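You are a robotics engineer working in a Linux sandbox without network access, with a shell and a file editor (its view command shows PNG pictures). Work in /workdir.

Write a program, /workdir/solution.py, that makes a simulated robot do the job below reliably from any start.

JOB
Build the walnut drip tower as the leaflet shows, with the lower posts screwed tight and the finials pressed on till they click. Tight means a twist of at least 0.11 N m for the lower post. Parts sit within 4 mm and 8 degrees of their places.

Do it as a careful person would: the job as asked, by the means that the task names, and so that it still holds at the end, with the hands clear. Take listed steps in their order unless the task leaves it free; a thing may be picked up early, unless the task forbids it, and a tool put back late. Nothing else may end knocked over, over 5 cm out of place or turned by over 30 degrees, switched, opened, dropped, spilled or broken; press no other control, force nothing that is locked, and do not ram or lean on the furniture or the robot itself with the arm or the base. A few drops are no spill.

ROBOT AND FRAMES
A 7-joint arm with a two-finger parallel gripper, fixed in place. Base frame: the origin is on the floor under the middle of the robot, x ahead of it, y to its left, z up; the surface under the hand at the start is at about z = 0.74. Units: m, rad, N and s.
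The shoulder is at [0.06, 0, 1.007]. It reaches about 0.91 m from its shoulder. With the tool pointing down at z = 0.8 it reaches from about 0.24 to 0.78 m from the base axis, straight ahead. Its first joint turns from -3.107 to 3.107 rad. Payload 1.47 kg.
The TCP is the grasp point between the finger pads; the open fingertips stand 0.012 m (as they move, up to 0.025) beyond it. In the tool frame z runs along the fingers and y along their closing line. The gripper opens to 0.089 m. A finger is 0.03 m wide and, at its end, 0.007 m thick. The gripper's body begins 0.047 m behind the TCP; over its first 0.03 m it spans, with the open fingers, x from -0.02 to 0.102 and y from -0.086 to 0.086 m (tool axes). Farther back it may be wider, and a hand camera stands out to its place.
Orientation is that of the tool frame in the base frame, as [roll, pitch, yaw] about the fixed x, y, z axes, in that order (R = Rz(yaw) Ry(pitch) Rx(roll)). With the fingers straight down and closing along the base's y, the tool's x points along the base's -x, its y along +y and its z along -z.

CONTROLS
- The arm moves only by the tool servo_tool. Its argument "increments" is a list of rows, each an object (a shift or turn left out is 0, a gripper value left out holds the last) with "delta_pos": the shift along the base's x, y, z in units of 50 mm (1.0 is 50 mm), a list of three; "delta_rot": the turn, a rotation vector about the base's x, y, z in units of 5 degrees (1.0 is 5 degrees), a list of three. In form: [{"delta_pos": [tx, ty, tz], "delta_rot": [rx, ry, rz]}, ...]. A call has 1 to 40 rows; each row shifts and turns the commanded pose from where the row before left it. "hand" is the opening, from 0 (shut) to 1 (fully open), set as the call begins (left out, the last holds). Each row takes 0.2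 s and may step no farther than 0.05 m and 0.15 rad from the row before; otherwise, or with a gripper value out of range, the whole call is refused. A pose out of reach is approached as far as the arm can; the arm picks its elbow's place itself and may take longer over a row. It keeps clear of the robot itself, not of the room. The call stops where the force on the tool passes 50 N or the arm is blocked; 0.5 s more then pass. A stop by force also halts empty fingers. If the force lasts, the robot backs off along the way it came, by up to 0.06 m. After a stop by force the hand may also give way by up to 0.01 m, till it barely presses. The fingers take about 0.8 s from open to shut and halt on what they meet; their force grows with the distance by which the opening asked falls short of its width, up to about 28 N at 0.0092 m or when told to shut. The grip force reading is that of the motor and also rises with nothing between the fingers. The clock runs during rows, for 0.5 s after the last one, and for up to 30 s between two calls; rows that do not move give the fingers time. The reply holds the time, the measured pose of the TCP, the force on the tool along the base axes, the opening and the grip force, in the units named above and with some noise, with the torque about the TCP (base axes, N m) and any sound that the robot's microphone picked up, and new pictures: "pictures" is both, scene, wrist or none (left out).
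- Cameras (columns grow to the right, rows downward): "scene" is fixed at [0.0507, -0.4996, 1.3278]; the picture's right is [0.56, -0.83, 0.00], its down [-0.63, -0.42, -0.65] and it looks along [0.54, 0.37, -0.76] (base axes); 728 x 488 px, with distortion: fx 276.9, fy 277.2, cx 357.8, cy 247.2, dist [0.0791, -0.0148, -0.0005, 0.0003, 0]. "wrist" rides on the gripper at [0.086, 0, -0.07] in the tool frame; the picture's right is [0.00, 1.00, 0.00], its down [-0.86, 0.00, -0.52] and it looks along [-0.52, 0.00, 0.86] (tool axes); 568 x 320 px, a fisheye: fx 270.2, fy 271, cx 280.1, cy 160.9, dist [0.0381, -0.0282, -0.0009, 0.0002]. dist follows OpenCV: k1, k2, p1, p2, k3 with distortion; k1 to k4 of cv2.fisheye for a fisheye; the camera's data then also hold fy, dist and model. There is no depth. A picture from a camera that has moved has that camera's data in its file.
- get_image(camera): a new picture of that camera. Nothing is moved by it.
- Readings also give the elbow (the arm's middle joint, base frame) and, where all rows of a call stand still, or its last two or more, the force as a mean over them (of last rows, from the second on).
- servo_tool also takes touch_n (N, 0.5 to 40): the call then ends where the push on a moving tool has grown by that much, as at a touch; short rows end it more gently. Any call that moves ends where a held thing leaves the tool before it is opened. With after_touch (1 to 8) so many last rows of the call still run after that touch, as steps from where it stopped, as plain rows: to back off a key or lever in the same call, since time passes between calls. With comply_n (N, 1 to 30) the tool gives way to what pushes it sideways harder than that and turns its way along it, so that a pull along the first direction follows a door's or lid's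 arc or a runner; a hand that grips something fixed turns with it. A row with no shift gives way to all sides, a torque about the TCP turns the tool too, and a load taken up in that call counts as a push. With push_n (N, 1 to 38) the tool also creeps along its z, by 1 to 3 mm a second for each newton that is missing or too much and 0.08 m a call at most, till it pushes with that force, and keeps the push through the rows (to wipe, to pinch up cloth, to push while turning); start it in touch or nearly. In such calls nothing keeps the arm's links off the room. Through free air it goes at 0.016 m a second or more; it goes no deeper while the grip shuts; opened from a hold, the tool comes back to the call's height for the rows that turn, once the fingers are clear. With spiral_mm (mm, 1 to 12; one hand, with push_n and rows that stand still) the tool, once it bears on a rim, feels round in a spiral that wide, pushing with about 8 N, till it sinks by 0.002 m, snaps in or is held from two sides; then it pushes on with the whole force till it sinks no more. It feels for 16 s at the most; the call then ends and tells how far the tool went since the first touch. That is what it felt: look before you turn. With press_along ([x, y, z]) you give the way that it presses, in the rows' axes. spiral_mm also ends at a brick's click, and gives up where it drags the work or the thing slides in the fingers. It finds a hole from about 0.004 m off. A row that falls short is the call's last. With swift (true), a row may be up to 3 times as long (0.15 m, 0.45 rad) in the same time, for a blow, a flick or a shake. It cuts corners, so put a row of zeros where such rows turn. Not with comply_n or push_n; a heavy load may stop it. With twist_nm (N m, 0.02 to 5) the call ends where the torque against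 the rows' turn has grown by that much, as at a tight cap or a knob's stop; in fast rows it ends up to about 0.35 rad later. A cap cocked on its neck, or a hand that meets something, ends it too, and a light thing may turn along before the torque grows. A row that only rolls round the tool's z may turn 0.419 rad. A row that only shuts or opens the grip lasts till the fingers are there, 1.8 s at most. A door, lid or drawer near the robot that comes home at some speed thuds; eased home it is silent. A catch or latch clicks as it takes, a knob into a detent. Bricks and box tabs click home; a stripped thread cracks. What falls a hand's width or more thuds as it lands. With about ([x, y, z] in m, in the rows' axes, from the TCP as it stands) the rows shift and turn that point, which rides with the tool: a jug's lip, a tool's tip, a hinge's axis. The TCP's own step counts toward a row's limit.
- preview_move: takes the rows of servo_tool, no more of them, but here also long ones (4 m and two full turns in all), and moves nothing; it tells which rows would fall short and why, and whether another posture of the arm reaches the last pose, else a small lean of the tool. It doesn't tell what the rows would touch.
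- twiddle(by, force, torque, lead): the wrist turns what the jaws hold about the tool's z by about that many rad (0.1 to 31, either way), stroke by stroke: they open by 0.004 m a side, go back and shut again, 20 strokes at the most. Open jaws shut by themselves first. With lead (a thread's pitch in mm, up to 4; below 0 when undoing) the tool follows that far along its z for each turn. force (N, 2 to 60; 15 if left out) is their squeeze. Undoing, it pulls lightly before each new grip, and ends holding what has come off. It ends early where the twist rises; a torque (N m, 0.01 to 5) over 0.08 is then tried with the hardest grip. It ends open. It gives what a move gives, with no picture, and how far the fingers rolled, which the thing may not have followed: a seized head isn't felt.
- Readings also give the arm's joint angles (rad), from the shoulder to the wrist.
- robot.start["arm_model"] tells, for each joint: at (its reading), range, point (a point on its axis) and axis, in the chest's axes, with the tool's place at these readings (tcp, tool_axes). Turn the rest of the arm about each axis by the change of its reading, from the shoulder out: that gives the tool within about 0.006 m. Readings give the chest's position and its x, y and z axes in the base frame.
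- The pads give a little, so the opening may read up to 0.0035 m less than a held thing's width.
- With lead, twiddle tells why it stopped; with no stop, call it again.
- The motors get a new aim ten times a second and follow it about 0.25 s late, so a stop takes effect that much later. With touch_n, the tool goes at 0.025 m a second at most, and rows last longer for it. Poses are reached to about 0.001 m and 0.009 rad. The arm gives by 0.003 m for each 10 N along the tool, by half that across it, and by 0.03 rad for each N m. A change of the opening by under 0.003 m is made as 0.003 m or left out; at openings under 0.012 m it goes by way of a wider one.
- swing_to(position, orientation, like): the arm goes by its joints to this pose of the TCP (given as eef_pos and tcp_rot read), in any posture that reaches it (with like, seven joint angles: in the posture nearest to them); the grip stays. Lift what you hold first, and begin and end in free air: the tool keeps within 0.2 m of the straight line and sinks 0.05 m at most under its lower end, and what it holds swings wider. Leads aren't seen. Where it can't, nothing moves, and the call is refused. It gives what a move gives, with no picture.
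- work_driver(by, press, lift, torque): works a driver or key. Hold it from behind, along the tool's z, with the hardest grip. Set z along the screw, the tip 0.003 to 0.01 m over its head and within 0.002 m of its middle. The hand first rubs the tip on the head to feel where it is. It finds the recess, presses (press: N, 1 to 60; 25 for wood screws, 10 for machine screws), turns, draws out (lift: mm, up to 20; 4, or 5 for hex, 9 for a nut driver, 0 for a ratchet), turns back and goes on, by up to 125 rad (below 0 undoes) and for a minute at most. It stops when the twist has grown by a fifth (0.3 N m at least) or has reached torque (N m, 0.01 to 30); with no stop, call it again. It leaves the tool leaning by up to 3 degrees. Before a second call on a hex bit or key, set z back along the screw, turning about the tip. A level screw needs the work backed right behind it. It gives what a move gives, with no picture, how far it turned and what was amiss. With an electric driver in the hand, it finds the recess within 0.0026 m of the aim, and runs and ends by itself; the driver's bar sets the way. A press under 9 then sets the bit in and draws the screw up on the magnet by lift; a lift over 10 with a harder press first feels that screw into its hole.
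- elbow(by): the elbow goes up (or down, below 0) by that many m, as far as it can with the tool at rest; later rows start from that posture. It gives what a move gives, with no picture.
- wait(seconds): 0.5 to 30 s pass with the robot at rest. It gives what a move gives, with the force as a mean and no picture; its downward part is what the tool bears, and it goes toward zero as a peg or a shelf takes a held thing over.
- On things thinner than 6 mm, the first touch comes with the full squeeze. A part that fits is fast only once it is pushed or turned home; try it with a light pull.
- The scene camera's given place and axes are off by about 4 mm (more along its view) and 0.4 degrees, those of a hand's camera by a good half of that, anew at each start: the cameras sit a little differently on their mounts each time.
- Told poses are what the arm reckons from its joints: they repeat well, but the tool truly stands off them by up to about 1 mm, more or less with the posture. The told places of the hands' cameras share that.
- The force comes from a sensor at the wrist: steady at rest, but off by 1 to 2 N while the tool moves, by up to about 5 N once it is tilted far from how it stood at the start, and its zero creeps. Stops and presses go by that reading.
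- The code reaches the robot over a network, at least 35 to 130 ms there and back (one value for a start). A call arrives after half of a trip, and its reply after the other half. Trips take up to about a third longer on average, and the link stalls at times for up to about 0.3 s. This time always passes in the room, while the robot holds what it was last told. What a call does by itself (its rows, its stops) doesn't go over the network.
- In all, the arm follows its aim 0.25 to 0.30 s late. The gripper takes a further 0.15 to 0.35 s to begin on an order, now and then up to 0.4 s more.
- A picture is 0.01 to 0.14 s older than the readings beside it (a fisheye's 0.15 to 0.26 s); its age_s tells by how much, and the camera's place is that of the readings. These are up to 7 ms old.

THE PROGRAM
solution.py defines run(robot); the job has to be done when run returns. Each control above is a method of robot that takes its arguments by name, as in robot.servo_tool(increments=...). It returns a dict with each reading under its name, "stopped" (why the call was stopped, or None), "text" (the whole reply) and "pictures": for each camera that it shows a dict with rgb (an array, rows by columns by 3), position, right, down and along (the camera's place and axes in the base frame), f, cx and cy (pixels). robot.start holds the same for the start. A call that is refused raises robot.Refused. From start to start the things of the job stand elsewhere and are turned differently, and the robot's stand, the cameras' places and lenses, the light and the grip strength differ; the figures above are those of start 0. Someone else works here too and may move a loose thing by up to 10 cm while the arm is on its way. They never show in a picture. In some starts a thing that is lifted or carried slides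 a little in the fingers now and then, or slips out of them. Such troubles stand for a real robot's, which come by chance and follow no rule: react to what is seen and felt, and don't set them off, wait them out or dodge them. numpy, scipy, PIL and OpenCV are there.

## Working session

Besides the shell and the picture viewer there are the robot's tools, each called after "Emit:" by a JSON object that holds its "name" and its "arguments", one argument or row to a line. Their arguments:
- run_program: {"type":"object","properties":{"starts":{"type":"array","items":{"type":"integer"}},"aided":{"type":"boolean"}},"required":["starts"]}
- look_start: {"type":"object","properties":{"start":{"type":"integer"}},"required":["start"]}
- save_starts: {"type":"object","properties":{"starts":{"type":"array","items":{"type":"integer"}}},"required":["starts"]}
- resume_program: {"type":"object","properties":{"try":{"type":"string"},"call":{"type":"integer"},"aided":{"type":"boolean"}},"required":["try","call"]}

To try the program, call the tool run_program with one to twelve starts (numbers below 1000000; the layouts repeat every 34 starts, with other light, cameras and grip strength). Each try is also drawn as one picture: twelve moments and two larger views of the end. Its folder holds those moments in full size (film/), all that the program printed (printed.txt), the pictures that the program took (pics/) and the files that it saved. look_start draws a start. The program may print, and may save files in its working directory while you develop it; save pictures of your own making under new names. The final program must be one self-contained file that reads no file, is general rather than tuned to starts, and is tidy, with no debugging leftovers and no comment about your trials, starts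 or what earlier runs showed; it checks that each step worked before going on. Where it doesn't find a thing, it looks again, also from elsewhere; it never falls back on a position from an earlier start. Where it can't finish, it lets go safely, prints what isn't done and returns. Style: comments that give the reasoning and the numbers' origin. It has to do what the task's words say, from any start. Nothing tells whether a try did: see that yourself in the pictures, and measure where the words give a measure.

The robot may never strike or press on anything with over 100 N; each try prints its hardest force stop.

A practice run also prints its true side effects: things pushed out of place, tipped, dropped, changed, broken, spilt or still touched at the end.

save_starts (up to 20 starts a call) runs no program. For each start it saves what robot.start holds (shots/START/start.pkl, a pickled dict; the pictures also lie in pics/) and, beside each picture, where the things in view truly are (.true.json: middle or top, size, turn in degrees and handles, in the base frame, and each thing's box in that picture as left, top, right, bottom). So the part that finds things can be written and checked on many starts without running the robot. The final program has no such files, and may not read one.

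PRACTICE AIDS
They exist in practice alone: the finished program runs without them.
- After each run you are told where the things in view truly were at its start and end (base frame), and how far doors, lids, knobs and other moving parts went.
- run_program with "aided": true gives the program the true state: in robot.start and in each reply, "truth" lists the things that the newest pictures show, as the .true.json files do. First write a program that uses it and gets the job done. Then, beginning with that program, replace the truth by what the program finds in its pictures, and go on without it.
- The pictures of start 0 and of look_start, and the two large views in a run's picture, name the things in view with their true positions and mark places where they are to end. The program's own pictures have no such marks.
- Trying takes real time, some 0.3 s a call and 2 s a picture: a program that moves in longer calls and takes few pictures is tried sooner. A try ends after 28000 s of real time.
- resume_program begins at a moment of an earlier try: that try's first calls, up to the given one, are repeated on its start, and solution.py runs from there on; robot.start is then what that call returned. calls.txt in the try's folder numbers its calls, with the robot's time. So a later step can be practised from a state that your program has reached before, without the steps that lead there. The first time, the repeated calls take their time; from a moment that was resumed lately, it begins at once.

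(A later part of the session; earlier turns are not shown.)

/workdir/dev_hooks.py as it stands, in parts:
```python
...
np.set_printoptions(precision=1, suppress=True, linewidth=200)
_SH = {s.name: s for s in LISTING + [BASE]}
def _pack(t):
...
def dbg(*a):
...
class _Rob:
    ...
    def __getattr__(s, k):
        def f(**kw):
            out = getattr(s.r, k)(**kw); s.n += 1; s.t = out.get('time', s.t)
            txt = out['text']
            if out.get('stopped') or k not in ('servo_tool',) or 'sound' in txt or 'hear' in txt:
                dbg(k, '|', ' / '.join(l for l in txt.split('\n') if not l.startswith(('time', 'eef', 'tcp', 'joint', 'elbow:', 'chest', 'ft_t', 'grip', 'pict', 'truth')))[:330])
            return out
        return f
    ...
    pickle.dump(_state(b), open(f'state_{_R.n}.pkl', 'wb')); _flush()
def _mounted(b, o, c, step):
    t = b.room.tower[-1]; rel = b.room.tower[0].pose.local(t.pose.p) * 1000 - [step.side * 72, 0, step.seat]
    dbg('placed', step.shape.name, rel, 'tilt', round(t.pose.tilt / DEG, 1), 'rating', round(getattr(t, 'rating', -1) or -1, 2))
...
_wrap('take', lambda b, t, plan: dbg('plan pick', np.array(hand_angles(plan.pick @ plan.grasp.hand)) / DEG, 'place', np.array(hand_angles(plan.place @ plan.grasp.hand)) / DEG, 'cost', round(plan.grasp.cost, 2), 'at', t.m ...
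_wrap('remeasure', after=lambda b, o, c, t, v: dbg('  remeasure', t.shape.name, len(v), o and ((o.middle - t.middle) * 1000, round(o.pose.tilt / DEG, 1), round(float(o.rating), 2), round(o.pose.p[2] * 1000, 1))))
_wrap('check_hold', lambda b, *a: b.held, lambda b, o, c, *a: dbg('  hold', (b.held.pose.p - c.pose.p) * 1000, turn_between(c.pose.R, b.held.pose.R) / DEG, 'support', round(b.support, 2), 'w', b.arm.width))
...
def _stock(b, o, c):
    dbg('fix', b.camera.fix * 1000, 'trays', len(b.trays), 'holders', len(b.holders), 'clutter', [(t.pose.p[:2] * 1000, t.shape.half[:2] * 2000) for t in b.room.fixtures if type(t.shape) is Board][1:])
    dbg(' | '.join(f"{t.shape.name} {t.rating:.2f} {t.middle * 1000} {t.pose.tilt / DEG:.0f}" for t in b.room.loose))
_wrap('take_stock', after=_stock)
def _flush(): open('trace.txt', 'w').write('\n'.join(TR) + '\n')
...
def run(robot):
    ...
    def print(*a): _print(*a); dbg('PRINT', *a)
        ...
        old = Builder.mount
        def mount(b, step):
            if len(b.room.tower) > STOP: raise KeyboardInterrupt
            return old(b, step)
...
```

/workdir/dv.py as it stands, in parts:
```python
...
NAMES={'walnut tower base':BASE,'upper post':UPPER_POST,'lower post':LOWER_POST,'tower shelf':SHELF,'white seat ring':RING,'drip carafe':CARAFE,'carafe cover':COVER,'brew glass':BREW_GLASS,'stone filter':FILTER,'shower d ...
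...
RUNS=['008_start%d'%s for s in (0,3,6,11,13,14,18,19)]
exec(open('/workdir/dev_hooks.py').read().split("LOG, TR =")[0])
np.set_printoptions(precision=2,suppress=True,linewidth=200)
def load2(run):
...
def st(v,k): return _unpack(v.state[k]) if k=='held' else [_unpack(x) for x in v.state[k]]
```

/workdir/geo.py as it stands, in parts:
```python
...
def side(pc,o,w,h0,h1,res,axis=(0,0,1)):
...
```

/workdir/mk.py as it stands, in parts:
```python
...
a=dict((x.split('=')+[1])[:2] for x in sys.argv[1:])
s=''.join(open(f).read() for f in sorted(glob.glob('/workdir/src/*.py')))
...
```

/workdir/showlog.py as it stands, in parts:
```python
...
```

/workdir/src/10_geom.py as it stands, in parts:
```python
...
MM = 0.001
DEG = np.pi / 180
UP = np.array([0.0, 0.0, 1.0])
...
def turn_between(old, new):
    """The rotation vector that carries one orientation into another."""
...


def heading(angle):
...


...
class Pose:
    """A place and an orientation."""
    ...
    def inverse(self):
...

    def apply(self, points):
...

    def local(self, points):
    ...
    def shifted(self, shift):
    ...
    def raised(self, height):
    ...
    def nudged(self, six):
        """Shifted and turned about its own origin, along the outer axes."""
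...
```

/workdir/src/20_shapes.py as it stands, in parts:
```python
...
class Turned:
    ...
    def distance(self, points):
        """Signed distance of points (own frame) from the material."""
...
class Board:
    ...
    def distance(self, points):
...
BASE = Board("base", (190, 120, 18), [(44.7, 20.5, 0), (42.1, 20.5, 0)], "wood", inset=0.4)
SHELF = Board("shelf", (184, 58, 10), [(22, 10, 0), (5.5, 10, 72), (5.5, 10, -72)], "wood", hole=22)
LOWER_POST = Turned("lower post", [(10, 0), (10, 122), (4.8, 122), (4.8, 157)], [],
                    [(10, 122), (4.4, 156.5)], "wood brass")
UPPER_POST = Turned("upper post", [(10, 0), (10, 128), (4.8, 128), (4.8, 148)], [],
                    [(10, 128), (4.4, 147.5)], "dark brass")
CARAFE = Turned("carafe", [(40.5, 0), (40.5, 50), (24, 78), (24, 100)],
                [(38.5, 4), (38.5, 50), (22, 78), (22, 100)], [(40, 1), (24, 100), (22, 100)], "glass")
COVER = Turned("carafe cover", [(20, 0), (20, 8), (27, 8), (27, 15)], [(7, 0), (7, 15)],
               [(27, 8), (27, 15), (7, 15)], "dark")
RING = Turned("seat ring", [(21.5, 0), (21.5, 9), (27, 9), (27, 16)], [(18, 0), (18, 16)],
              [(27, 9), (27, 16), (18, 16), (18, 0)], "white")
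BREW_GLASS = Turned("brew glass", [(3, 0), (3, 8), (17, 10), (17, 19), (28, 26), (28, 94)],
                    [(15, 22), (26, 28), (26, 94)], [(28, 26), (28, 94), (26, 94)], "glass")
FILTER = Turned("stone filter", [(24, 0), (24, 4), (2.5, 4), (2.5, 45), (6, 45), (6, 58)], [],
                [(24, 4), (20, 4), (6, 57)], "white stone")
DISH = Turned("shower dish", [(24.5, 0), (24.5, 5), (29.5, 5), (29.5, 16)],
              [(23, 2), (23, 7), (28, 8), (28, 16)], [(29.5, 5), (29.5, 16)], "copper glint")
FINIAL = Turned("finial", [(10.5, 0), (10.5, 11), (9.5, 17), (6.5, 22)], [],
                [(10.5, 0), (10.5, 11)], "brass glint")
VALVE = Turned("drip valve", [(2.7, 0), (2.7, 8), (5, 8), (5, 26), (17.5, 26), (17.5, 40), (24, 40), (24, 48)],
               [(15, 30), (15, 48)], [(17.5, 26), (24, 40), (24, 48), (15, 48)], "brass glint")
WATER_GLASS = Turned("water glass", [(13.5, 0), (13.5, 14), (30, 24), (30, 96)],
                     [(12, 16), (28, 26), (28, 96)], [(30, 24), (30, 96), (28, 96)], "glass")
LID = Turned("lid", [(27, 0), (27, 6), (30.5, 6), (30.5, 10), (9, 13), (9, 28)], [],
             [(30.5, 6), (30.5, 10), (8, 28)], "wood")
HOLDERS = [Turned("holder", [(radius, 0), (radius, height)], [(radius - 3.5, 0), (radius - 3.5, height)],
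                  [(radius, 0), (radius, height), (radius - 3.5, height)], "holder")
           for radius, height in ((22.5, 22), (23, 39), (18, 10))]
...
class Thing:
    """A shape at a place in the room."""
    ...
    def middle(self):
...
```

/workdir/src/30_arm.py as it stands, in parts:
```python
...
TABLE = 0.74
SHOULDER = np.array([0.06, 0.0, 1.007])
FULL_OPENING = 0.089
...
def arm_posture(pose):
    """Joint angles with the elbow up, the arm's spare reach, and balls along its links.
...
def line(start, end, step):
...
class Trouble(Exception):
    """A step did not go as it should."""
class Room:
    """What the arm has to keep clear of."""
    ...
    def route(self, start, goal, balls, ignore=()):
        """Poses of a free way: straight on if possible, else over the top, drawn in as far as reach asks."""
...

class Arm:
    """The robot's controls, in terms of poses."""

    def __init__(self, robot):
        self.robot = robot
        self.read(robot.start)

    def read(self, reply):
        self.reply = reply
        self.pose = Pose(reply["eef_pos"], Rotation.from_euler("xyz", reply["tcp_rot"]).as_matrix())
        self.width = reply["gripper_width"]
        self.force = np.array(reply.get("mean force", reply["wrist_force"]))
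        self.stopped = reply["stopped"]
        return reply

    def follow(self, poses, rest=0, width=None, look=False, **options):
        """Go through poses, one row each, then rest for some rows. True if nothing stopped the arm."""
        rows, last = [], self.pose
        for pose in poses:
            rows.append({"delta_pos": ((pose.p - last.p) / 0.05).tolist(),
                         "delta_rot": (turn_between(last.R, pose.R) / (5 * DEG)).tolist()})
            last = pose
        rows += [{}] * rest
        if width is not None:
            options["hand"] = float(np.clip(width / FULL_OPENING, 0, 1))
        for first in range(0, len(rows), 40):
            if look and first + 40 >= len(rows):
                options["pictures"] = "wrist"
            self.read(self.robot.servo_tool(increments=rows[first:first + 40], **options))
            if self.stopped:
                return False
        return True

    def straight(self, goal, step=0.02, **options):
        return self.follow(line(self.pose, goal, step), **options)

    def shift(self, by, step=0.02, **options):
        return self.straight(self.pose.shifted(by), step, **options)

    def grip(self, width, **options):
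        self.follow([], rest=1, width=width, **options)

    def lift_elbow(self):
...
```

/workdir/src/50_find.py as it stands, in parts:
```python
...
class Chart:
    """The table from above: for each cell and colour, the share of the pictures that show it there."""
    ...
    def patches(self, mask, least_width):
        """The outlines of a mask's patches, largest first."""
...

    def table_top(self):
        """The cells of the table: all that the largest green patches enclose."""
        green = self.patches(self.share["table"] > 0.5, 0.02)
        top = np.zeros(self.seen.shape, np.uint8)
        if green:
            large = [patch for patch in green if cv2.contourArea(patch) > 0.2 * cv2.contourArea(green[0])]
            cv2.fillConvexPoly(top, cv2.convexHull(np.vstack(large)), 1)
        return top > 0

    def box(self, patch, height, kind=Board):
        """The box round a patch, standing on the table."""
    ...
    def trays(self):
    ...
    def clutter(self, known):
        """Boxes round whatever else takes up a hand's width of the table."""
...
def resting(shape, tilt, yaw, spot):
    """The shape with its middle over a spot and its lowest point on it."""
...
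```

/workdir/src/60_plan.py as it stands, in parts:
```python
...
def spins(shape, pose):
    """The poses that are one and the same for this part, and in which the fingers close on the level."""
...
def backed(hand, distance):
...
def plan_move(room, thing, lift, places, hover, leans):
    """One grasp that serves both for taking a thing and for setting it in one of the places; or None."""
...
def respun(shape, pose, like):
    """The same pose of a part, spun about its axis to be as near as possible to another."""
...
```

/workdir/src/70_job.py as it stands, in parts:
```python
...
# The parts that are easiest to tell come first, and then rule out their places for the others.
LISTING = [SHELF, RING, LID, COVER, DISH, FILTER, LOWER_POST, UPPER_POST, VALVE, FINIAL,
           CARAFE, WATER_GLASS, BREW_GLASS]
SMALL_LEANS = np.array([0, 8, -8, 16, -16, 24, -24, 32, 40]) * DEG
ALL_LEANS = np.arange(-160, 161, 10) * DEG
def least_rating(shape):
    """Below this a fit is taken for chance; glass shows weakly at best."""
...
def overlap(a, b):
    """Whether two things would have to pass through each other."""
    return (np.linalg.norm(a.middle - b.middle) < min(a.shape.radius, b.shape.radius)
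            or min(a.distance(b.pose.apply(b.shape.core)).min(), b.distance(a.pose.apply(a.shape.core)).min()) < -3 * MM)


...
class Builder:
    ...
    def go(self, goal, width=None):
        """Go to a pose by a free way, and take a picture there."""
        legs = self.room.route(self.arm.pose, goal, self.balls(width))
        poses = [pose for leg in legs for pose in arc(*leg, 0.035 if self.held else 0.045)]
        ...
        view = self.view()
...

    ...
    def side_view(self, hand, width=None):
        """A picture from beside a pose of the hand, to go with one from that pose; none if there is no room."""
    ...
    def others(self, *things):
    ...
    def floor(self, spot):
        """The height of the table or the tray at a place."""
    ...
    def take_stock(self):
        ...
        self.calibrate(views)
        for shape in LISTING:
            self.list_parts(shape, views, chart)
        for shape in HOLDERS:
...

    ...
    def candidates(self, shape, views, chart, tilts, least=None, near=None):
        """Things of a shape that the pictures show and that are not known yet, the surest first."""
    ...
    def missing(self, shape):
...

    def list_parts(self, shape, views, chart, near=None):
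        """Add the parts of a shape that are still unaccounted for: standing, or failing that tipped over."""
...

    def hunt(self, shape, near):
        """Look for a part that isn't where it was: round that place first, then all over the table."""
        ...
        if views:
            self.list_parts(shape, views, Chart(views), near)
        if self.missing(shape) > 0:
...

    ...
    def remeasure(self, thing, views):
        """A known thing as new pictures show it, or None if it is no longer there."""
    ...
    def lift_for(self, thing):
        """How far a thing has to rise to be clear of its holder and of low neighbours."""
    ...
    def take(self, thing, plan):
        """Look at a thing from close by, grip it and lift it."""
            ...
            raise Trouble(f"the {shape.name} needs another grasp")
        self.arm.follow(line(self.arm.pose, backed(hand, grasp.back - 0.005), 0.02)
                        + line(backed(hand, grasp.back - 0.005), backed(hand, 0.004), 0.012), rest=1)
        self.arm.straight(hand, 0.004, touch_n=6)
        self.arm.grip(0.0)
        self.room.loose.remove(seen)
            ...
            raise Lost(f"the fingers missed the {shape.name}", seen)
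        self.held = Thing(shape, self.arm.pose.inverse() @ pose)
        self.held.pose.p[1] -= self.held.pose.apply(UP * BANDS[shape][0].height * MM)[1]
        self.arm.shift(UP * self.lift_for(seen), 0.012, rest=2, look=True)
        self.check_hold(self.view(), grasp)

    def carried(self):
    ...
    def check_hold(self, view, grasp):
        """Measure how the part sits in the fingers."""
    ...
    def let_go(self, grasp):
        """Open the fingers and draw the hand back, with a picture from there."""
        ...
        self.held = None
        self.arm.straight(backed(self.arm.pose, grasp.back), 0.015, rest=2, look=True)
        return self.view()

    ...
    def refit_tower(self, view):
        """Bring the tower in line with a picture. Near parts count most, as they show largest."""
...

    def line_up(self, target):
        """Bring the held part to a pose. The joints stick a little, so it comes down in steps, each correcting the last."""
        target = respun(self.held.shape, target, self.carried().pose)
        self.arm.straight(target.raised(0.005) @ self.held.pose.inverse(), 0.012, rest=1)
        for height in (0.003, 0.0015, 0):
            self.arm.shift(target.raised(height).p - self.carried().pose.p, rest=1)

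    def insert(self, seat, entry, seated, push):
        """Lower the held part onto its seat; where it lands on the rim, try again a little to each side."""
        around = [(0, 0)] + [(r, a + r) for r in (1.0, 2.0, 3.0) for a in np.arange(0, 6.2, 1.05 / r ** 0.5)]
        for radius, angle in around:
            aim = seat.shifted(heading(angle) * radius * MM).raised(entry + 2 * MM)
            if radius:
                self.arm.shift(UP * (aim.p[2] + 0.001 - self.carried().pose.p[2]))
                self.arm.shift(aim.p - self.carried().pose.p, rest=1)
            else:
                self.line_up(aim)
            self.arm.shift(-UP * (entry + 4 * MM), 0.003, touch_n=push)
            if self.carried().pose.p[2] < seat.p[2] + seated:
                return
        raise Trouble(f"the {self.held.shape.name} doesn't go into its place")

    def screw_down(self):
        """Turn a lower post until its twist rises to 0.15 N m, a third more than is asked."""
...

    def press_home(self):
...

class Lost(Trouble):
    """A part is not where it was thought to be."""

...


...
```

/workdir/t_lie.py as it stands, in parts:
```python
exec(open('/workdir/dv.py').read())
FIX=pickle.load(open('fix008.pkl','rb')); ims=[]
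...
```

View /workdir/v/a.png

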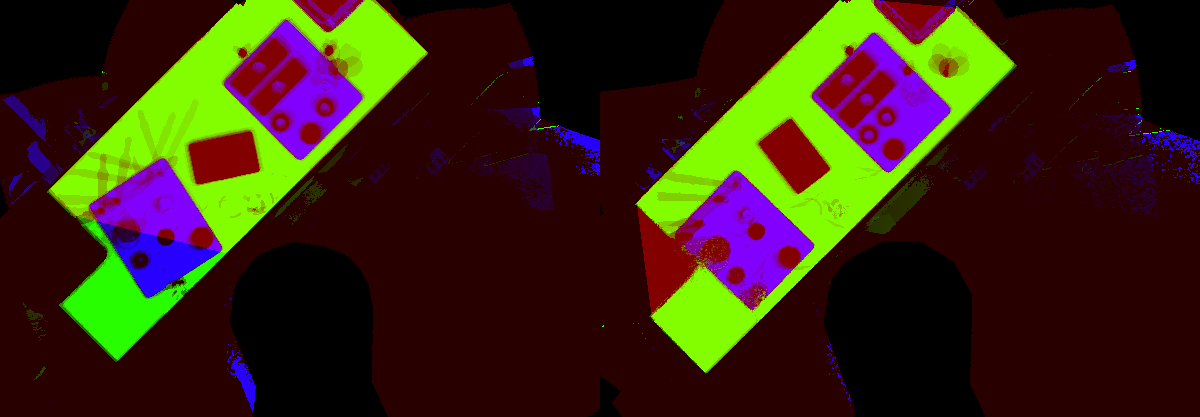

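```bash
cd /workdir && cat > ed.py <<'E'
def sub(f,a,b,n=1):
    f='/workdir/'+(f if '.' in f else [x for x in __import__('glob').glob('src/*') if x.startswith('src/'+f)][0]); s=open(f).read()
    assert s.count(a)>=1,('missing',f,a[:60]); assert n==0 or s.count(a)==n,('many',f,a[:60],s.count(a))
    open(f,'w').write(s.replace(a,b))
def span(f,a,z,b):
    f='/workdir/'+(f if '.' in f else [x for x in __import__('glob').glob('src/*') if x.startswith('src/'+f)][0]); s=open(f).read()
    i=s.index(a); j=s.index(z,i+1) if z else len(s)
    open(f,'w').write(s[:i]+b+s[j:])
E
python3 - <<'E'
from ed import *
span('50','    def table_top','    def box','''    def table_top(self):
        """The cells of the table: the rectangle round the green patches."""
        green = [patch for patch in self.patches(self.share["table"] > 0.6, 0.04)
                 if cv2.contourArea(patch) * self.CELL ** 2 > 0.008]
        top = np.zeros(self.seen.shape, np.uint8)
        if green:
            cv2.fillConvexPoly(top, cv2.boxPoints(cv2.minAreaRect(np.vstack(green))).astype(np.int32), 1)
        return top > 0

''')
span('30','class Arm:',None,'''class Arm:
    """The robot's controls, in terms of poses.

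    Rows move the commanded pose, and the joints settle up to 0.6 mm off it, now
    to this side, now to that. So aim, the estimate of that pose, follows the
    readings only slowly; going by each reading would double the scatter.
    """

    def __init__(self, robot):
        self.robot = robot
        self.read(robot.start)

    def read(self, reply, aim=None):
        self.reply = reply
        self.pose = Pose(reply["eef_pos"], Rotation.from_euler("xyz", reply["tcp_rot"]).as_matrix())
        self.width = reply["gripper_width"]
        self.force = np.array(reply.get("mean force", reply["wrist_force"]))
        self.stopped = reply["stopped"]
        self.aim = self.pose
        if aim and not self.stopped:
            miss = np.r_[self.pose.p - aim.p, turn_between(aim.R, self.pose.R)]
            if np.linalg.norm(miss[:3]) < 2.5 * MM and np.linalg.norm(miss[3:]) < 0.02:
                self.aim = aim.nudged(0.3 * miss)

    def follow(self, poses, rest=0, width=None, look=False, **options):
        """Go through poses, one row each, then rest for some rows. True if nothing stopped the arm."""
        poses = list(poses)
        poses += [poses[-1] if poses else self.aim] * rest
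        if width is not None:
            options["hand"] = float(np.clip(width / FULL_OPENING, 0, 1))
        while poses:
            part, poses = poses[:40], poses[40:]
            rows = [{} if new is old else {"delta_pos": ((new.p - old.p) / 0.05).tolist(),
                                           "delta_rot": (turn_between(old.R, new.R) / (5 * DEG)).tolist()}
                    for old, new in zip([self.aim] + part, part)]
            if look and not poses:
                options["pictures"] = "wrist"
            self.read(self.robot.servo_tool(increments=rows, **options), part[-1])
            if self.stopped:
                return False
            if poses:
                poses[:1] = line(self.aim, poses[0], 0.048)
        return True

    def straight(self, goal, step=0.02, **options):
        return self.follow(line(self.aim, goal, step), **options)

    def shift(self, by, step=0.02, **options):
        return self.straight(self.aim.shifted(by), step, **options)

    def grip(self, width, **options):
        self.follow([], rest=1, width=width, **options)

    def lift_elbow(self):
        """Long moves let the elbow drift sideways, and the ways are planned with it on top."""
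        if np.linalg.norm(self.reply["elbow"] - arm_posture(self.pose)[2][4, :3]) > 0.06:
            self.read(self.robot.elbow(by=0.15))
''')
sub('70','self.room.route(self.arm.pose,','self.room.route(self.arm.aim,')
sub('70','''np.linalg.norm(a.middle - b.middle) < min(a.shape.radius, b.shape.radius)''','''np.linalg.norm(a.middle - b.middle) < min(a.shape.radius, b.shape.radius, 0.03)''')
span('70','LISTING =','SMALL_LEANS','''LISTING = [[SHELF], [RING], [LID], [COVER], [DISH], [FILTER], [LOWER_POST], [UPPER_POST], [VALVE], [FINIAL],
           [CARAFE, WATER_GLASS, BREW_GLASS]]
HOLDER_OF = dict(zip((BREW_GLASS, VALVE, WATER_GLASS), HOLDERS))
''')
sub('70','''        for shape in LISTING:
            self.list_parts(shape, views, chart)''','''        for shapes in LISTING:
            self.list_parts(shapes, views, chart)''')
span('70','    def list_parts','    def hunt','''    def list_parts(self, shapes, views, chart, near=None):
        """Add the parts of some shapes that are still unaccounted for: standing, or failing that tipped over."""
        for tilts, sure in (([0], 1.4), (np.array([46, 62, 77, 90, 180]) * DEG, 1.0), ([0], 1.0)):
            found = [thing for shape in shapes if self.missing(shape) > 0 and (shape.round or not tilts[0])
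                     for thing in self.candidates(shape, views, chart, tilts, sure * least_rating(shape), near)]
            for thing in sorted(found, key=lambda thing: -thing.rating):
                if self.missing(thing.shape) > 0 and not any(overlap(thing, old) for old in self.room.loose):
                    self.room.loose.append(thing)

''')
sub('70','self.list_parts(shape, views, Chart','self.list_parts([shape], views, Chart',2)
span('70','        self.arm.follow(line(self.arm.pose, backed(hand, grasp.back','        self.arm.grip(0.0)','''        above = backed(hand, grasp.back - 0.005)
        self.arm.follow(line(self.arm.aim, above, 0.02) + line(above, backed(hand, 0.008), 0.012), rest=1)
        self.arm.straight(hand, 0.004, touch_n=6)
''')
span('70','        self.held = Thing(shape, self.arm.pose.inverse() @ pose)','        self.arm.shift(UP * self.lift_for','''        # The pads centre and straighten the part along their closing line.
        self.held = Thing(shape, grasp.hand.inverse().shifted((hand.p - self.arm.pose.p) @ hand.R * [1, 0, 1]))
''')
sub('70','self.arm.straight(backed(self.arm.pose, grasp.back)','self.arm.straight(backed(self.arm.aim, grasp.back)')
span('70','    def line_up','    def screw_down','''    def line_up(self, target):
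        """Bring the held part to a pose, coming down in a few steps whose readings steady the aim."""
        hand = respun(self.held.shape, target, self.carried().pose) @ self.held.pose.inverse()
        for height in (0.006, 0.004, 0.002, 0):
            self.arm.straight(hand.raised(height), 0.012, rest=1)
        return hand

    def insert(self, seat, entry, seated, push):
        """Lower the held part onto its seat; where it lands on the rim, try again a little to each side."""
        over = self.line_up(seat.raised(entry + 2 * MM))
        around = [heading(a + r) * r * MM for r in (0.9, 1.8, 2.7) for a in np.arange(0, 6.2, 1.05 / r ** 0.5)]
        for aside in around:
            self.arm.shift(-UP * (entry + 4 * MM), 0.003, touch_n=push)
            if self.carried().pose.p[2] < seat.p[2] + seated:
                return
            self.arm.shift(UP * (over.p[2] - self.arm.aim.p[2]), 0.004, rest=1)
            self.arm.straight(over.shifted(aside), rest=1)
        raise Trouble(f"the {self.held.shape.name} doesn't go into its place")

''')
span('70','    def mount','class Lost','''    def bring(self, thing, plan, hover):
        """Take a thing and carry it to just over its place; returns the picture from there."""
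        self.take(thing, plan)
        view = self.go(plan.place.raised(hover) @ self.held.pose.inverse())
        self.check_hold(view, plan.grasp)
        return view

    def free_spots(self, thing):
        """A few places well within reach that have the most room round them; a tray's rim stops what rolls."""
        inner = cv2.erode(self.top.astype(np.uint8), np.ones((41, 41), np.uint8))[::5, ::5] > 0
        spots = np.array([[*point[:2], self.floor(point)] for point in Chart([]).points[::5, ::5][inner]])
        room = np.min([other.distance(spots + UP * 0.012) for other in self.others(thing) if other not in self.trays], 0)
        rims = np.min([abs((abs(tray.pose.local(spots)[:, :2]) - tray.shape.half[:2]).max(1)) for tray in self.trays]
                      + [room], 0)
        merit = (np.minimum(room, 0.1) - 2 * np.maximum(0.06 - rims, 0) + 0.02 * (spots[:, 2] > TABLE)
                 - 0.2 * abs(np.linalg.norm((spots - SHOULDER)[:, :2], axis=1) - 0.5))
        chosen = []
        for spot in spots[np.argsort(-merit)]:
            if len(chosen) < 3 and all(np.linalg.norm(spot - old) > 0.08 for old in chosen):
                chosen.append(spot)
        return chosen

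    def put_in_holder(self, thing):
        """Stand a glass or the valve in its holder, if that can be done with one grasp."""
        shape = thing.shape
        for holder in self.holders:
            if holder.shape is HOLDER_OF.get(shape):
                seat = Pose([*holder.middle[:2], self.floor(holder.middle)])
                hover = holder.shape.height + 0.014
                plan = plan_move(self.room, thing, self.lift_for(thing), spins(shape, seat), hover, ALL_LEANS)
                if plan:
                    view = self.bring(thing, plan, hover)
                    (seen,), _ = fit([Thing(holder.shape, seat)], [view], [0.002, 0.002, 0, 0, 0, 0],
                                     [self.carried()], (6, 4, 3, 2))
                    self.insert(seen.pose, 0.013, 0.005, 5)
                    self.let_go(plan.grasp)
                    self.room.loose.append(Thing(shape, seen.pose))
                    return True
        return False

    def put_aside(self, thing):
        """Set a thing on a free spot: standing if it can stand, else turned as far that way as the hand allows."""
        shape, spots = thing.shape, self.free_spots(thing)
        lying = {VALVE: (61, 80, 95, 105), BREW_GLASS: (90,)}.get(shape, (0, 90))
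        for tilt in np.array(lying) * DEG:
            places = [pose for spot in spots for yaw in (np.arange(0, 6.2, 30 * DEG) if tilt or not shape.round else [0])
                      for pose in spins(shape, resting(shape, tilt, yaw, spot).pose)]
            plan = plan_move(self.room, thing, self.lift_for(thing), places, 0.025, ALL_LEANS)
            if plan:
                self.bring(thing, plan, 0.025)
                self.arm.shift(-UP * 0.029, 0.003, touch_n=4)
                self.let_go(plan.grasp)
                self.room.loose.append(Thing(shape, plan.place))
                if tilt:
                    self.arm.shift(UP * 0.04)
                    self.room.loose.pop()
                    self.hunt(shape, plan.place.p)
                return
        raise Trouble(f"the {shape.name} can't be reached")

    def mount(self, step):
        """Fetch a step's part and set it in its place, or at least bring it where that can be done."""
        shape = step.shape
        if not any(thing.shape is shape for thing in self.room.loose):
            self.hunt(shape, self.room.tower[0].middle)
        parts = [thing for thing in self.room.loose if thing.shape is shape]
        if not parts:
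            raise Trouble(f"no {shape.name} is to be seen")
        thing = min(parts, key=lambda thing: np.linalg.norm(thing.middle - SHOULDER))
        tipped, hover = thing.pose.tilt > 8 * DEG, step.hover * MM
        if tipped and self.put_in_holder(thing):
            return
        plan = plan_move(self.room, thing, self.lift_for(thing), spins(shape, self.seat(step)), hover,
                         ALL_LEANS[abs(ALL_LEANS) < 0.8] if tipped else SMALL_LEANS)
        if not plan:
            self.put_aside(thing)
            return
        self.refit_tower(self.bring(thing, plan, hover))
        seat = self.seat(step)
        fastened = shape in (LOWER_POST, FINIAL)
        self.insert(seat, step.entry * MM, (6.5 if fastened else min(3, step.entry - 1)) * MM, 8 if fastened else 5)
        if shape is LOWER_POST:
            self.screw_down()
        elif shape is FINIAL:
            self.press_home()
        views = [self.let_go(plan.grasp)]
        placed = Thing(shape, respun(shape, seat, plan.place))
        self.room.tower.append(placed)
        views += self.side_view(self.arm.pose)
        self.refit_tower(views[0])
        placed = self.room.tower[-1]
        self.room.tower[-1] = self.remeasure(placed, views) or placed

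    def clear_base(self):
        """Take away whatever leans on the base or stands in the tower's way."""
        for thing in list(self.room.loose):
            skin = self.room.tower[0].pose.local(thing.pose.apply(thing.shape.skin))
            if (abs(skin[:, :2]) < BASE.half[:2]).all(1).any() and not self.put_in_holder(thing):
                self.put_aside(thing)

    def build(self):
        self.take_stock()
        tries = 0
        while len(self.room.tower) <= len(STEPS):
            done, step = len(self.room.tower), STEPS[len(self.room.tower) - 1]
            try:
                if done == 1:
                    self.clear_base()
                self.mount(step)
            except Lost as lost:
                print(lost)
                self.hunt(lost.thing.shape, lost.thing.middle)
            tries = 0 if len(self.room.tower) > done else tries + 1
            if tries > 7:
                raise Trouble(f"the {step.shape.name} keeps getting away")


''')
sub('dev_hooks.py','for s in LISTING + [BASE]','for s in sum(LISTING, [BASE])')
sub('dev_hooks.py','''def _mounted(b, o, c, step):
''','''    return len(b.room.tower)
def _mounted(b, o, c, step):
    if len(b.room.tower) == c: return
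''')
sub('dev_hooks.py',"""            if out.get('stopped') or k not in ('servo_tool',) or 'sound' in txt or 'hear' in txt:
                dbg(k, '|', ' / '.join(l for l in txt.split('\\n') if not l.startswith(('time', 'eef', 'tcp', 'joint', 'elbow:', 'chest', 'ft_t', 'grip', 'pict', 'truth')))[:330])""",
"""            extra = [l.split(';')[0].replace('the force on the tool changed by as much as was asked', 'touch') for l in txt.split('\\n') if not l.startswith(('time', 'eef', 'tcp', 'joint', 'elbow:', 'chest', 'ft_t', 'grip', 'pict', 'truth', 'wrist_f', 'mean f', 'strokes', 'wrist', 'scene'))]
            if k == 'elbow': dbg('    elbow')
            elif extra: dbg('   ', k, round(out['eef_pos'][2] * 1000, 1), np.array(out['wrist_force']), ' / '.join(extra)[:200])""")
sub('dev_hooks.py',"o and ((o.middle - t.middle) * 1000, round(o.pose.tilt / DEG, 1), round(float(o.rating), 2), round(o.pose.p[2] * 1000, 1))","o and f'{(o.middle - t.middle) * 1000} tilt {o.pose.tilt / DEG:.1f} r {o.rating:.2f} z {o.pose.p[2] * 1000:.1f}'")
sub('dev_hooks.py',"""    dbg(' | '.join(f"{t.shape.name} {t.rating:.2f} {t.middle * 1000} {t.pose.tilt / DEG:.0f}" for t in b.room.loose))""","""    dbg(' | '.join(f"{t.shape.name[:9]} {t.rating:.2f}" + (f" tilt {t.pose.tilt / DEG:.0f}" if t.pose.tilt > .06 else '') for t in b.room.loose))""")
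sub('dev_hooks.py',"[(t.pose.p[:2] * 1000, t.shape.half[:2] * 2000) for t","[(t.shape.half[:2] * 2000).round().tolist() for t")
E
cat > t_stock.py <<'E'
exec(open('/workdir/dv.py').read())
class FB(Builder):
    def __init__(s,cam): s.room,s.camera,s.held,s.trays,s.holders=Room(),cam,None,[],[]
for run in sys.argv[1:]:
    cam,V=load2(run); T=[]
    for v in V[:16]:
        for t in v.truth or []:
            if not any(u['name']==t['name'] and np.linalg.norm(np.subtract(u['centre'],t['centre']))<.01 for u in T): T.append(t)
    k=[i for i,v in enumerate(V) if 'survey<take_stock' in v.tag]; S=[V[i] for i in k]; t0=time.time()
    b=FB(cam); ch=Chart(S); b.top,b.trays=ch.table_top(),ch.trays()
    b.room.tower=st([v for v in V if 'take_stock' not in v.tag][0],'tower')[:1]
    b.room.fixtures=b.trays+ch.clutter(b.trays+b.room.tower)
    for sh in LISTING: b.list_parts(sh,S,ch)
    for sh in HOLDERS: b.holders+=b.candidates(sh,S,ch,[0],.35)[:1]
    def lab(th):
        d=[np.linalg.norm(th.middle-t['centre']) for t in T if NAMES.get(t['name'],FINIAL if 'finial' in t['name'] else 0) is th.shape]
        return '' if not d or min(d)<.006 else f'!{min(d)*1000:.0f}'
    print(run,round(time.time()-t0),'s',[(t.shape.half[:2]*2000).round().tolist() for t in b.room.fixtures],[round(float(t.rating),2) for t in b.holders],len(b.room.loose))
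    print('   ',' '.join(f"{t.shape.name[:7]} {t.rating:.2f}{lab(t)}"+(f" T{t.pose.tilt/DEG:.0f}" if t.pose.tilt>.06 else '') for t in b.room.loose))
E
export OMP_NUM_THREADS=1 OPENBLAS_NUM_THREADS=1; python3 t_stock.py 009_start3 & python3 t_stock.py 009_start6; wait; python3 mk.py
```

```text
009_start6 48 s [[274.0, 333.0], [275.0, 331.0], [208.0, 265.0], [120.0, 225.0]] [0.67, 0.62, 0.57] 18
    shelf 0.83 shelf 0.77 seat ri 0.72 seat ri 0.71 lid 0.61 carafe  0.73 shower  0.66 stone f 0.63 lower p 0.55!54 lower p 0.50 upper p 0.66 upper p 0.64 drip va 0.63 finial 0.50 finial 0.49 brew gl 0.49 carafe 0.46 water g 0.46
009_start3 52 s [[274.0, 333.0], [274.0, 334.0], [208.0, 265.0], [84.0, 168.0]] [0.52, 0.48, 0.5] 18
    shelf 0.75 shelf 0.68 seat ri 0.72 seat ri 0.67 lid 0.60 carafe  0.53 shower  0.63 stone f 0.53 lower p 0.47 lower p 0.43!55 upper p 0.52 upper p 0.52 drip va 0.58 finial 0.49 finial 0.45 brew gl 0.44 water g 0.41 carafe 0.38
```

Emit:
{"name": "run_program", "arguments": {
  "starts": [6,3,0,13,19,21],
  "aided": true
}}

```text
start 6: the program ran to its end; ended at 607 s after 191 calls; force stops 0; side effects: none; picture: runs/011_start6/film.png
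truly, at the start (base frame, m): walnut tower base middle [0.53, 0.314, 0.754], turned 38.0 degrees; upper post middle [0.403, 0.525, 0.82], turned -44.0 degrees; tower shelf middle [0.756, 0.155, 0.758], turned -45.0 degrees; white seat ring middle [0.593, 0.091, 0.754], turned -45.0 degrees; upper post middle [0.442, 0.487, 0.82], turned -44.0 degrees; tower shelf middle [0.698, 0.097, 0.758], turned -45.0 degrees; white seat ring middle [0.646, 0.038, 0.754], turned -45.0 degrees; drip carafe middle [0.254, 0.544, 0.796], turned -44.0 degrees; carafe cover middle [0.177, 0.486, 0.753], turned -44.0 degrees; brew glass middle [0.369, 0.187, 0.787], turned -173.0 degrees; stone filter middle [0.306, 0.428, 0.775], turned 168.0 degrees; shower dish middle [0.23, 0.327, 0.754], turned 80.0 degrees; drip valve middle [0.783, -0.139, 0.764], turned -80.0 degrees; water glass middle [0.128, 0.416, 0.794], turned -172.0 degrees; tower lid middle [0.55, 0.017, 0.76], turned -75.0 degrees; lower post middle [0.291, 0.633, 0.824], turned -44.0 degrees
truly, at the end (base frame, m): walnut tower base middle [0.531, 0.315, 0.754], turned 39.0 degrees; upper post middle [0.403, 0.525, 0.82], turned -44.0 degrees; tower shelf middle [0.756, 0.155, 0.758], turned -45.0 degrees; white seat ring middle [0.593, 0.095, 0.754], turned -41.0 degrees; upper post middle [0.442, 0.487, 0.82], turned -44.0 degrees; tower shelf middle [0.531, 0.315, 0.885], turned 39.0 degrees; white seat ring middle [0.647, 0.039, 0.754], turned -45.0 degrees; drip carafe middle [0.531, 0.314, 0.808], turned -94.0 degrees; carafe cover middle [0.532, 0.315, 0.858], turned -95.0 degrees; brew glass middle [0.369, 0.187, 0.787], turned -173.0 degrees; stone filter middle [0.306, 0.428, 0.775], turned 168.0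 degrees; shower dish middle [0.23, 0.327, 0.754], turned 80.0 degrees; drip valve middle [0.783, -0.139, 0.764], turned -80.0 degrees; water glass middle [0.128, 0.416, 0.794], turned -172.0 degrees; tower lid middle [0.55, 0.017, 0.76], turned -75.0 degrees; lower post middle [0.587, 0.36, 0.837], turned -72.0 degrees
the fingers missed the seat ring
the fingers missed the seat ring
the fingers missed the seat ring
the fingers missed the seat ring
the fingers missed the seat ring
the fingers missed the seat ring
the fingers missed the seat ring
the fingers missed the seat ring
Not finished: the seat ring keeps getting away

start 3: the program ran to its end; ended at 210 s after 101 calls; force stops 24, the hardest at 57 N; side effects: slowdrip low is still touched; picture: runs/011_start3/film.png
truly, at the start (base frame, m): walnut tower base middle [0.524, 0.226, 0.754], turned -78.0 degrees; upper post middle [0.449, 0.462, 0.82], turned -57.0 degrees; tower shelf middle [0.791, 0.119, 0.758], turned -45.0 degrees; white seat ring middle [0.629, 0.056, 0.754], turned -45.0 degrees; upper post middle [0.479, 0.416, 0.82], turned -57.0 degrees; tower shelf middle [0.733, 0.062, 0.758], turned -45.0 degrees; white seat ring middle [0.673, -0.076, 0.754], turned -125.0 degrees; drip carafe middle [0.308, 0.514, 0.796], turned -57.0 degrees; carafe cover middle [0.22, 0.475, 0.753], turned -57.0 degrees; brew glass middle [0.379, 0.134, 0.787], turned -171.0 degrees; stone filter middle [0.287, 0.399, 0.775], turned -57.0 degrees; shower dish middle [0.285, 0.289, 0.754], turned 16.0 degrees; drip valve middle [0.776, -0.109, 0.77], turned 177.0 degrees; water glass middle [0.14, 0.352, 0.788], turned 157.0 degrees; tower lid middle [0.595, -0.035, 0.76],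 turned 126.0 degrees; lower post middle [0.364, 0.592, 0.824], turned -57.0 degrees
truly, at the end (base frame, m): walnut tower base middle [0.526, 0.225, 0.754], turned -77.0 degrees; upper post middle [0.449, 0.462, 0.82], turned -57.0 degrees; tower shelf middle [0.791, 0.119, 0.758], turned -45.0 degrees; white seat ring middle [0.629, 0.056, 0.754], turned -45.0 degrees; upper post middle [0.479, 0.416, 0.82], turned -57.0 degrees; tower shelf middle [0.733, 0.062, 0.758], turned -45.0 degrees; white seat ring middle [0.673, -0.076, 0.754], turned -125.0 degrees; drip carafe middle [0.308, 0.514, 0.796], turned -57.0 degrees; carafe cover middle [0.22, 0.475, 0.753], turned -57.0 degrees; brew glass middle [0.379, 0.134, 0.787], turned -171.0 degrees; stone filter middle [0.287, 0.399, 0.775], turned -57.0 degrees; shower dish middle [0.285, 0.289, 0.754], turned 16.0 degrees; drip valve middle [0.776, -0.109, 0.77], turned 177.0 degrees; water glass middle [0.14, 0.352, 0.788], turned 157.0 degrees; tower lid middle [0.595, -0.035, 0.76], turned 126.0 degrees; lower post middle [0.364, 0.592, 0.825], turned -57.0 degrees
Not finished: the lower post doesn't go into its place

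start 0: the program ran to its end; ended at 619 s after 184 calls; force stops 0; side effects: none; picture: runs/011_start0/film.png
truly, at the start (base frame, m): walnut tower base middle [0.454, -0.121, 0.754], turned -158.0 degrees; upper post middle [0.556, 0.085, 0.82], turned -90.0 degrees; tower shelf middle [0.544, -0.425, 0.758], turned -90.0 degrees; white seat ring middle [0.384, -0.355, 0.754], turned -90.0 degrees; upper post middle [0.556, 0.03, 0.82], turned -90.0 degrees; tower shelf middle [0.462, -0.425, 0.758], turned -90.0 degrees; white seat ring middle [0.384, -0.43, 0.754], turned -90.0 degrees; drip carafe middle [0.466, 0.205, 0.796], turned -90.0 degrees; carafe cover middle [0.371, 0.22, 0.753], turned -90.0 degrees; brew glass middle [0.421, 0.038, 0.793], turned 109.0 degrees; stone filter middle [0.339, 0.101, 0.775], turned 156.0 degrees; shower dish middle [0.254, -0.095, 0.748], turned 44.0 degrees; drip valve middle [0.337, -0.6, 0.754], turned 111.0 degrees; water glass middle [0.28, 0.211, 0.794], turned 5.0 degrees; tower lid middle [0.308, -0.4, 0.76], turned -90.0 degrees; lower post middle [0.556, 0.24, 0.824], turned -90.0 degrees
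truly, at the end (base frame, m): walnut tower base middle [0.454, -0.121, 0.754], turned -158.0 degrees; upper post middle [0.556, 0.085, 0.82], turned -90.0 degrees; tower shelf middle [0.544, -0.425, 0.758], turned -90.0 degrees; white seat ring middle [0.415, -0.368, 0.754], turned -93.0 degrees; upper post middle [0.556, 0.03, 0.82], turned -90.0 degrees; tower shelf middle [0.454, -0.122, 0.885], turned 23.0 degrees; white seat ring middle [0.385, -0.43, 0.754], turned -90.0 degrees; drip carafe middle [0.457, -0.121, 0.808], turned -143.0 degrees; carafe cover middle [0.457, -0.121, 0.858], turned -157.0 degrees; brew glass middle [0.421, 0.038, 0.793], turned 109.0 degrees; stone filter middle [0.339, 0.101, 0.775], turned 156.0 degrees; shower dish middle [0.254, -0.095, 0.748], turned 44.0 degrees; drip valve middle [0.337, -0.6, 0.754], turned 111.0 degrees; water glass middle [0.28, 0.211, 0.794], turned 5.0 degrees; tower lid middle [0.309, -0.4, 0.76], turned -90.0 degrees; lower post middle [0.521, -0.094, 0.837], turned -118.0 degrees
the fingers missed the seat ring
the seat ring isn't where it was
the fingers missed the seat ring
the fingers missed the seat ring
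the fingers missed the seat ring
the fingers missed the seat ring
the fingers missed the seat ring
the fingers missed the seat ring
Not finished: the seat ring keeps getting away

start 13: the program ran to its end; ended at 258 s after 41 calls; force stops 0; side effects: slowdrip low is still touched; picture: runs/011_start13/film.png
truly, at the start (base frame, m): walnut tower base middle [0.555, 0.36, 0.754], turned 75.0 degrees; upper post middle [0.431, 0.548, 0.82], turned -47.0 degrees; tower shelf middle [0.791, 0.19, 0.758], turned -45.0 degrees; white seat ring middle [0.629, 0.127, 0.754], turned -45.0 degrees; upper post middle [0.469, 0.508, 0.82], turned -47.0 degrees; tower shelf middle [0.733, 0.132, 0.758], turned -45.0 degrees; white seat ring middle [0.682, 0.074, 0.754], turned -45.0 degrees; drip carafe middle [0.284, 0.574, 0.796], turned -47.0 degrees; carafe cover middle [0.204, 0.52, 0.753], turned -47.0 degrees; brew glass middle [0.279, 0.319, 0.793], turned -162.0 degrees; stone filter middle [0.283, 0.458, 0.775], turned -47.0 degrees; shower dish middle [0.362, 0.226, 0.748], turned -54.0 degrees; drip valve middle [0.752, -0.142, 0.764], turned -4.0 degrees; water glass middle [0.121, 0.477, 0.794], turned 81.0 degrees; tower lid middle [0.607, 0.041, 0.76], turned -45.0 degrees; lower post middle [0.325, 0.661, 0.824], turned -47.0 degrees
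truly, at the end (base frame, m): walnut tower base middle [0.554, 0.36, 0.754], turned 74.0 degrees; upper post middle [0.431, 0.548, 0.82], turned -47.0 degrees; tower shelf middle [0.791, 0.19, 0.758], turned -45.0 degrees; white seat ring middle [0.629, 0.127, 0.754], turned -45.0 degrees; upper post middle [0.469, 0.508, 0.82], turned -47.0 degrees; tower shelf middle [0.733, 0.132, 0.758], turned -45.0 degrees; white seat ring middle [0.682, 0.074, 0.754], turned -45.0 degrees; drip carafe middle [0.284, 0.574, 0.796], turned -47.0 degrees; carafe cover middle [0.204, 0.52, 0.753], turned -47.0 degrees; brew glass middle [0.279, 0.319, 0.793], turned -162.0 degrees; stone filter middle [0.283, 0.458, 0.775], turned -47.0 degrees; shower dish middle [0.362, 0.226, 0.748], turned -54.0 degrees; drip valve middle [0.752, -0.142, 0.764], turned -4.0 degrees; water glass middle [0.121, 0.477, 0.794], turned 81.0 degrees; lower post middle [0.326, 0.661, 0.86], turned -47.0 degrees; lower post middle [0.535, 0.291, 0.837], turned -101.0 degrees
Not finished: no free way for the arm

start 19: the program ran to its end; ended at 465 s after 142 calls; force stops 0; side effects: slowdrip carafe is still touched; picture: runs/011_start19/film.png
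truly, at the start (base frame, m): walnut tower base middle [0.546, -0.285, 0.754], turned -92.0 degrees; upper post middle [0.606, -0.015, 0.82], turned -90.0 degrees; tower shelf middle [0.594, -0.525, 0.758], turned -90.0 degrees; white seat ring middle [0.434, -0.455, 0.754], turned -90.0 degrees; upper post middle [0.606, -0.07, 0.82], turned -90.0 degrees; tower shelf middle [0.512, -0.525, 0.758], turned -90.0 degrees; white seat ring middle [0.347, -0.465, 0.754], turned 102.0 degrees; drip carafe middle [0.516, 0.105, 0.796], turned -90.0 degrees; carafe cover middle [0.421, 0.12, 0.753], turned -90.0 degrees; brew glass middle [0.452, -0.194, 0.768], turned 164.0 degrees; stone filter middle [0.436, 0.02, 0.775], turned -90.0 degrees; shower dish middle [0.379, -0.24, 0.748], turned 34.0 degrees; drip valve middle [0.416, -0.625, 0.77], turned -90.0 degrees; water glass middle [0.354, 0.06, 0.794], turned -90.0 degrees; tower lid middle [0.354, -0.548, 0.76], turned 167.0 degrees; lower post middle [0.606, 0.14, 0.824], turned -90.0 degrees
truly, at the end (base frame, m): walnut tower base middle [0.546, -0.285, 0.754], turned -92.0 degrees; upper post middle [0.606, -0.015, 0.82], turned -90.0 degrees; tower shelf middle [0.594, -0.525, 0.758], turned -90.0 degrees; white seat ring middle [0.434, -0.455, 0.754], turned -90.0 degrees; upper post middle [0.606, -0.07, 0.82], turned -90.0 degrees; tower shelf middle [0.512, -0.525, 0.758], turned -90.0 degrees; white seat ring middle [0.347, -0.465, 0.754], turned 102.0 degrees; drip carafe middle [0.543, -0.281, 0.81], turned -136.0 degrees; carafe cover middle [0.421, 0.12, 0.753], turned -90.0 degrees; brew glass middle [0.452, -0.194, 0.768], turned 164.0 degrees; stone filter middle [0.436, 0.02, 0.775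], turned -90.0 degrees; shower dish middle [0.379, -0.24, 0.748], turned 34.0 degrees; drip valve middle [0.416, -0.625, 0.77], turned -90.0 degrees; water glass middle [0.354, 0.06, 0.794], turned -90.0 degrees; tower lid middle [0.354, -0.548, 0.76], turned 167.0 degrees; lower post middle [0.548, -0.213, 0.837], turned -116.0 degrees
Not finished: the carafe doesn't go into its place

start 21: the program ran to its end; ended at 1 s after 1 calls; force stops 0; side effects: none; picture: runs/011_start21/film.png
truly, at the start (base frame, m): walnut tower base middle [0.472, 0.334, 0.754], turned -132.0 degrees; upper post middle [0.368, 0.559, 0.82], turned -45.0 degrees; tower shelf middle [0.721, 0.19, 0.758], turned -45.0 degrees; white seat ring middle [0.558, 0.127, 0.754], turned -45.0 degrees; upper post middle [0.407, 0.52, 0.82], turned -45.0 degrees; tower shelf middle [0.663, 0.132, 0.758], turned -45.0 degrees; white seat ring middle [0.62, 0.057, 0.754], turned -45.0 degrees; drip carafe middle [0.22, 0.581, 0.796], turned -45.0 degrees; carafe cover middle [0.142, 0.524, 0.753], turned -45.0 degrees; brew glass middle [0.398, 0.384, 0.774], turned -18.0 degrees; stone filter middle [0.223, 0.464, 0.775], turned -45.0 degrees; shower dish middle [0.241, 0.375, 0.754], turned -45.0 degrees; drip valve middle [0.742, -0.063, 0.764], turned -104.0 degrees; water glass middle [0.137, 0.434, 0.794], turned -45.0 degrees; tower lid middle [0.536, 0.041, 0.76], turned -45.0 degrees; lower post middle [0.259, 0.669, 0.824], turned -45.0 degrees
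truly, at the end (base frame, m): walnut tower base middle [0.472, 0.334, 0.754], turned -132.0 degrees; upper post middle [0.368, 0.559, 0.82], turned -45.0 degrees; tower shelf middle [0.721, 0.19, 0.758], turned -45.0 degrees; white seat ring middle [0.558, 0.127, 0.754], turned -45.0 degrees; upper post middle [0.407, 0.52, 0.82], turned -45.0 degrees; tower shelf middle [0.663, 0.132, 0.758], turned -45.0 degrees; white seat ring middle [0.62, 0.057, 0.754], turned -45.0 degrees; drip carafe middle [0.22, 0.581, 0.796], turned -45.0 degrees; carafe cover middle [0.142, 0.524, 0.753], turned -45.0 degrees; brew glass middle [0.398, 0.384, 0.774], turned -18.0 degrees; stone filter middle [0.223, 0.464, 0.775], turned -45.0 degrees; shower dish middle [0.241, 0.375, 0.754], turned -45.0 degrees; drip valve middle [0.742, -0.063, 0.764], turned -104.0 degrees; water glass middle [0.137, 0.434, 0.794], turned -45.0 degrees; tower lid middle [0.536, 0.041, 0.76], turned -45.0 degrees; lower post middle [0.259, 0.669, 0.824], turned -45.0 degrees
Not finished: no free way for the arm
```

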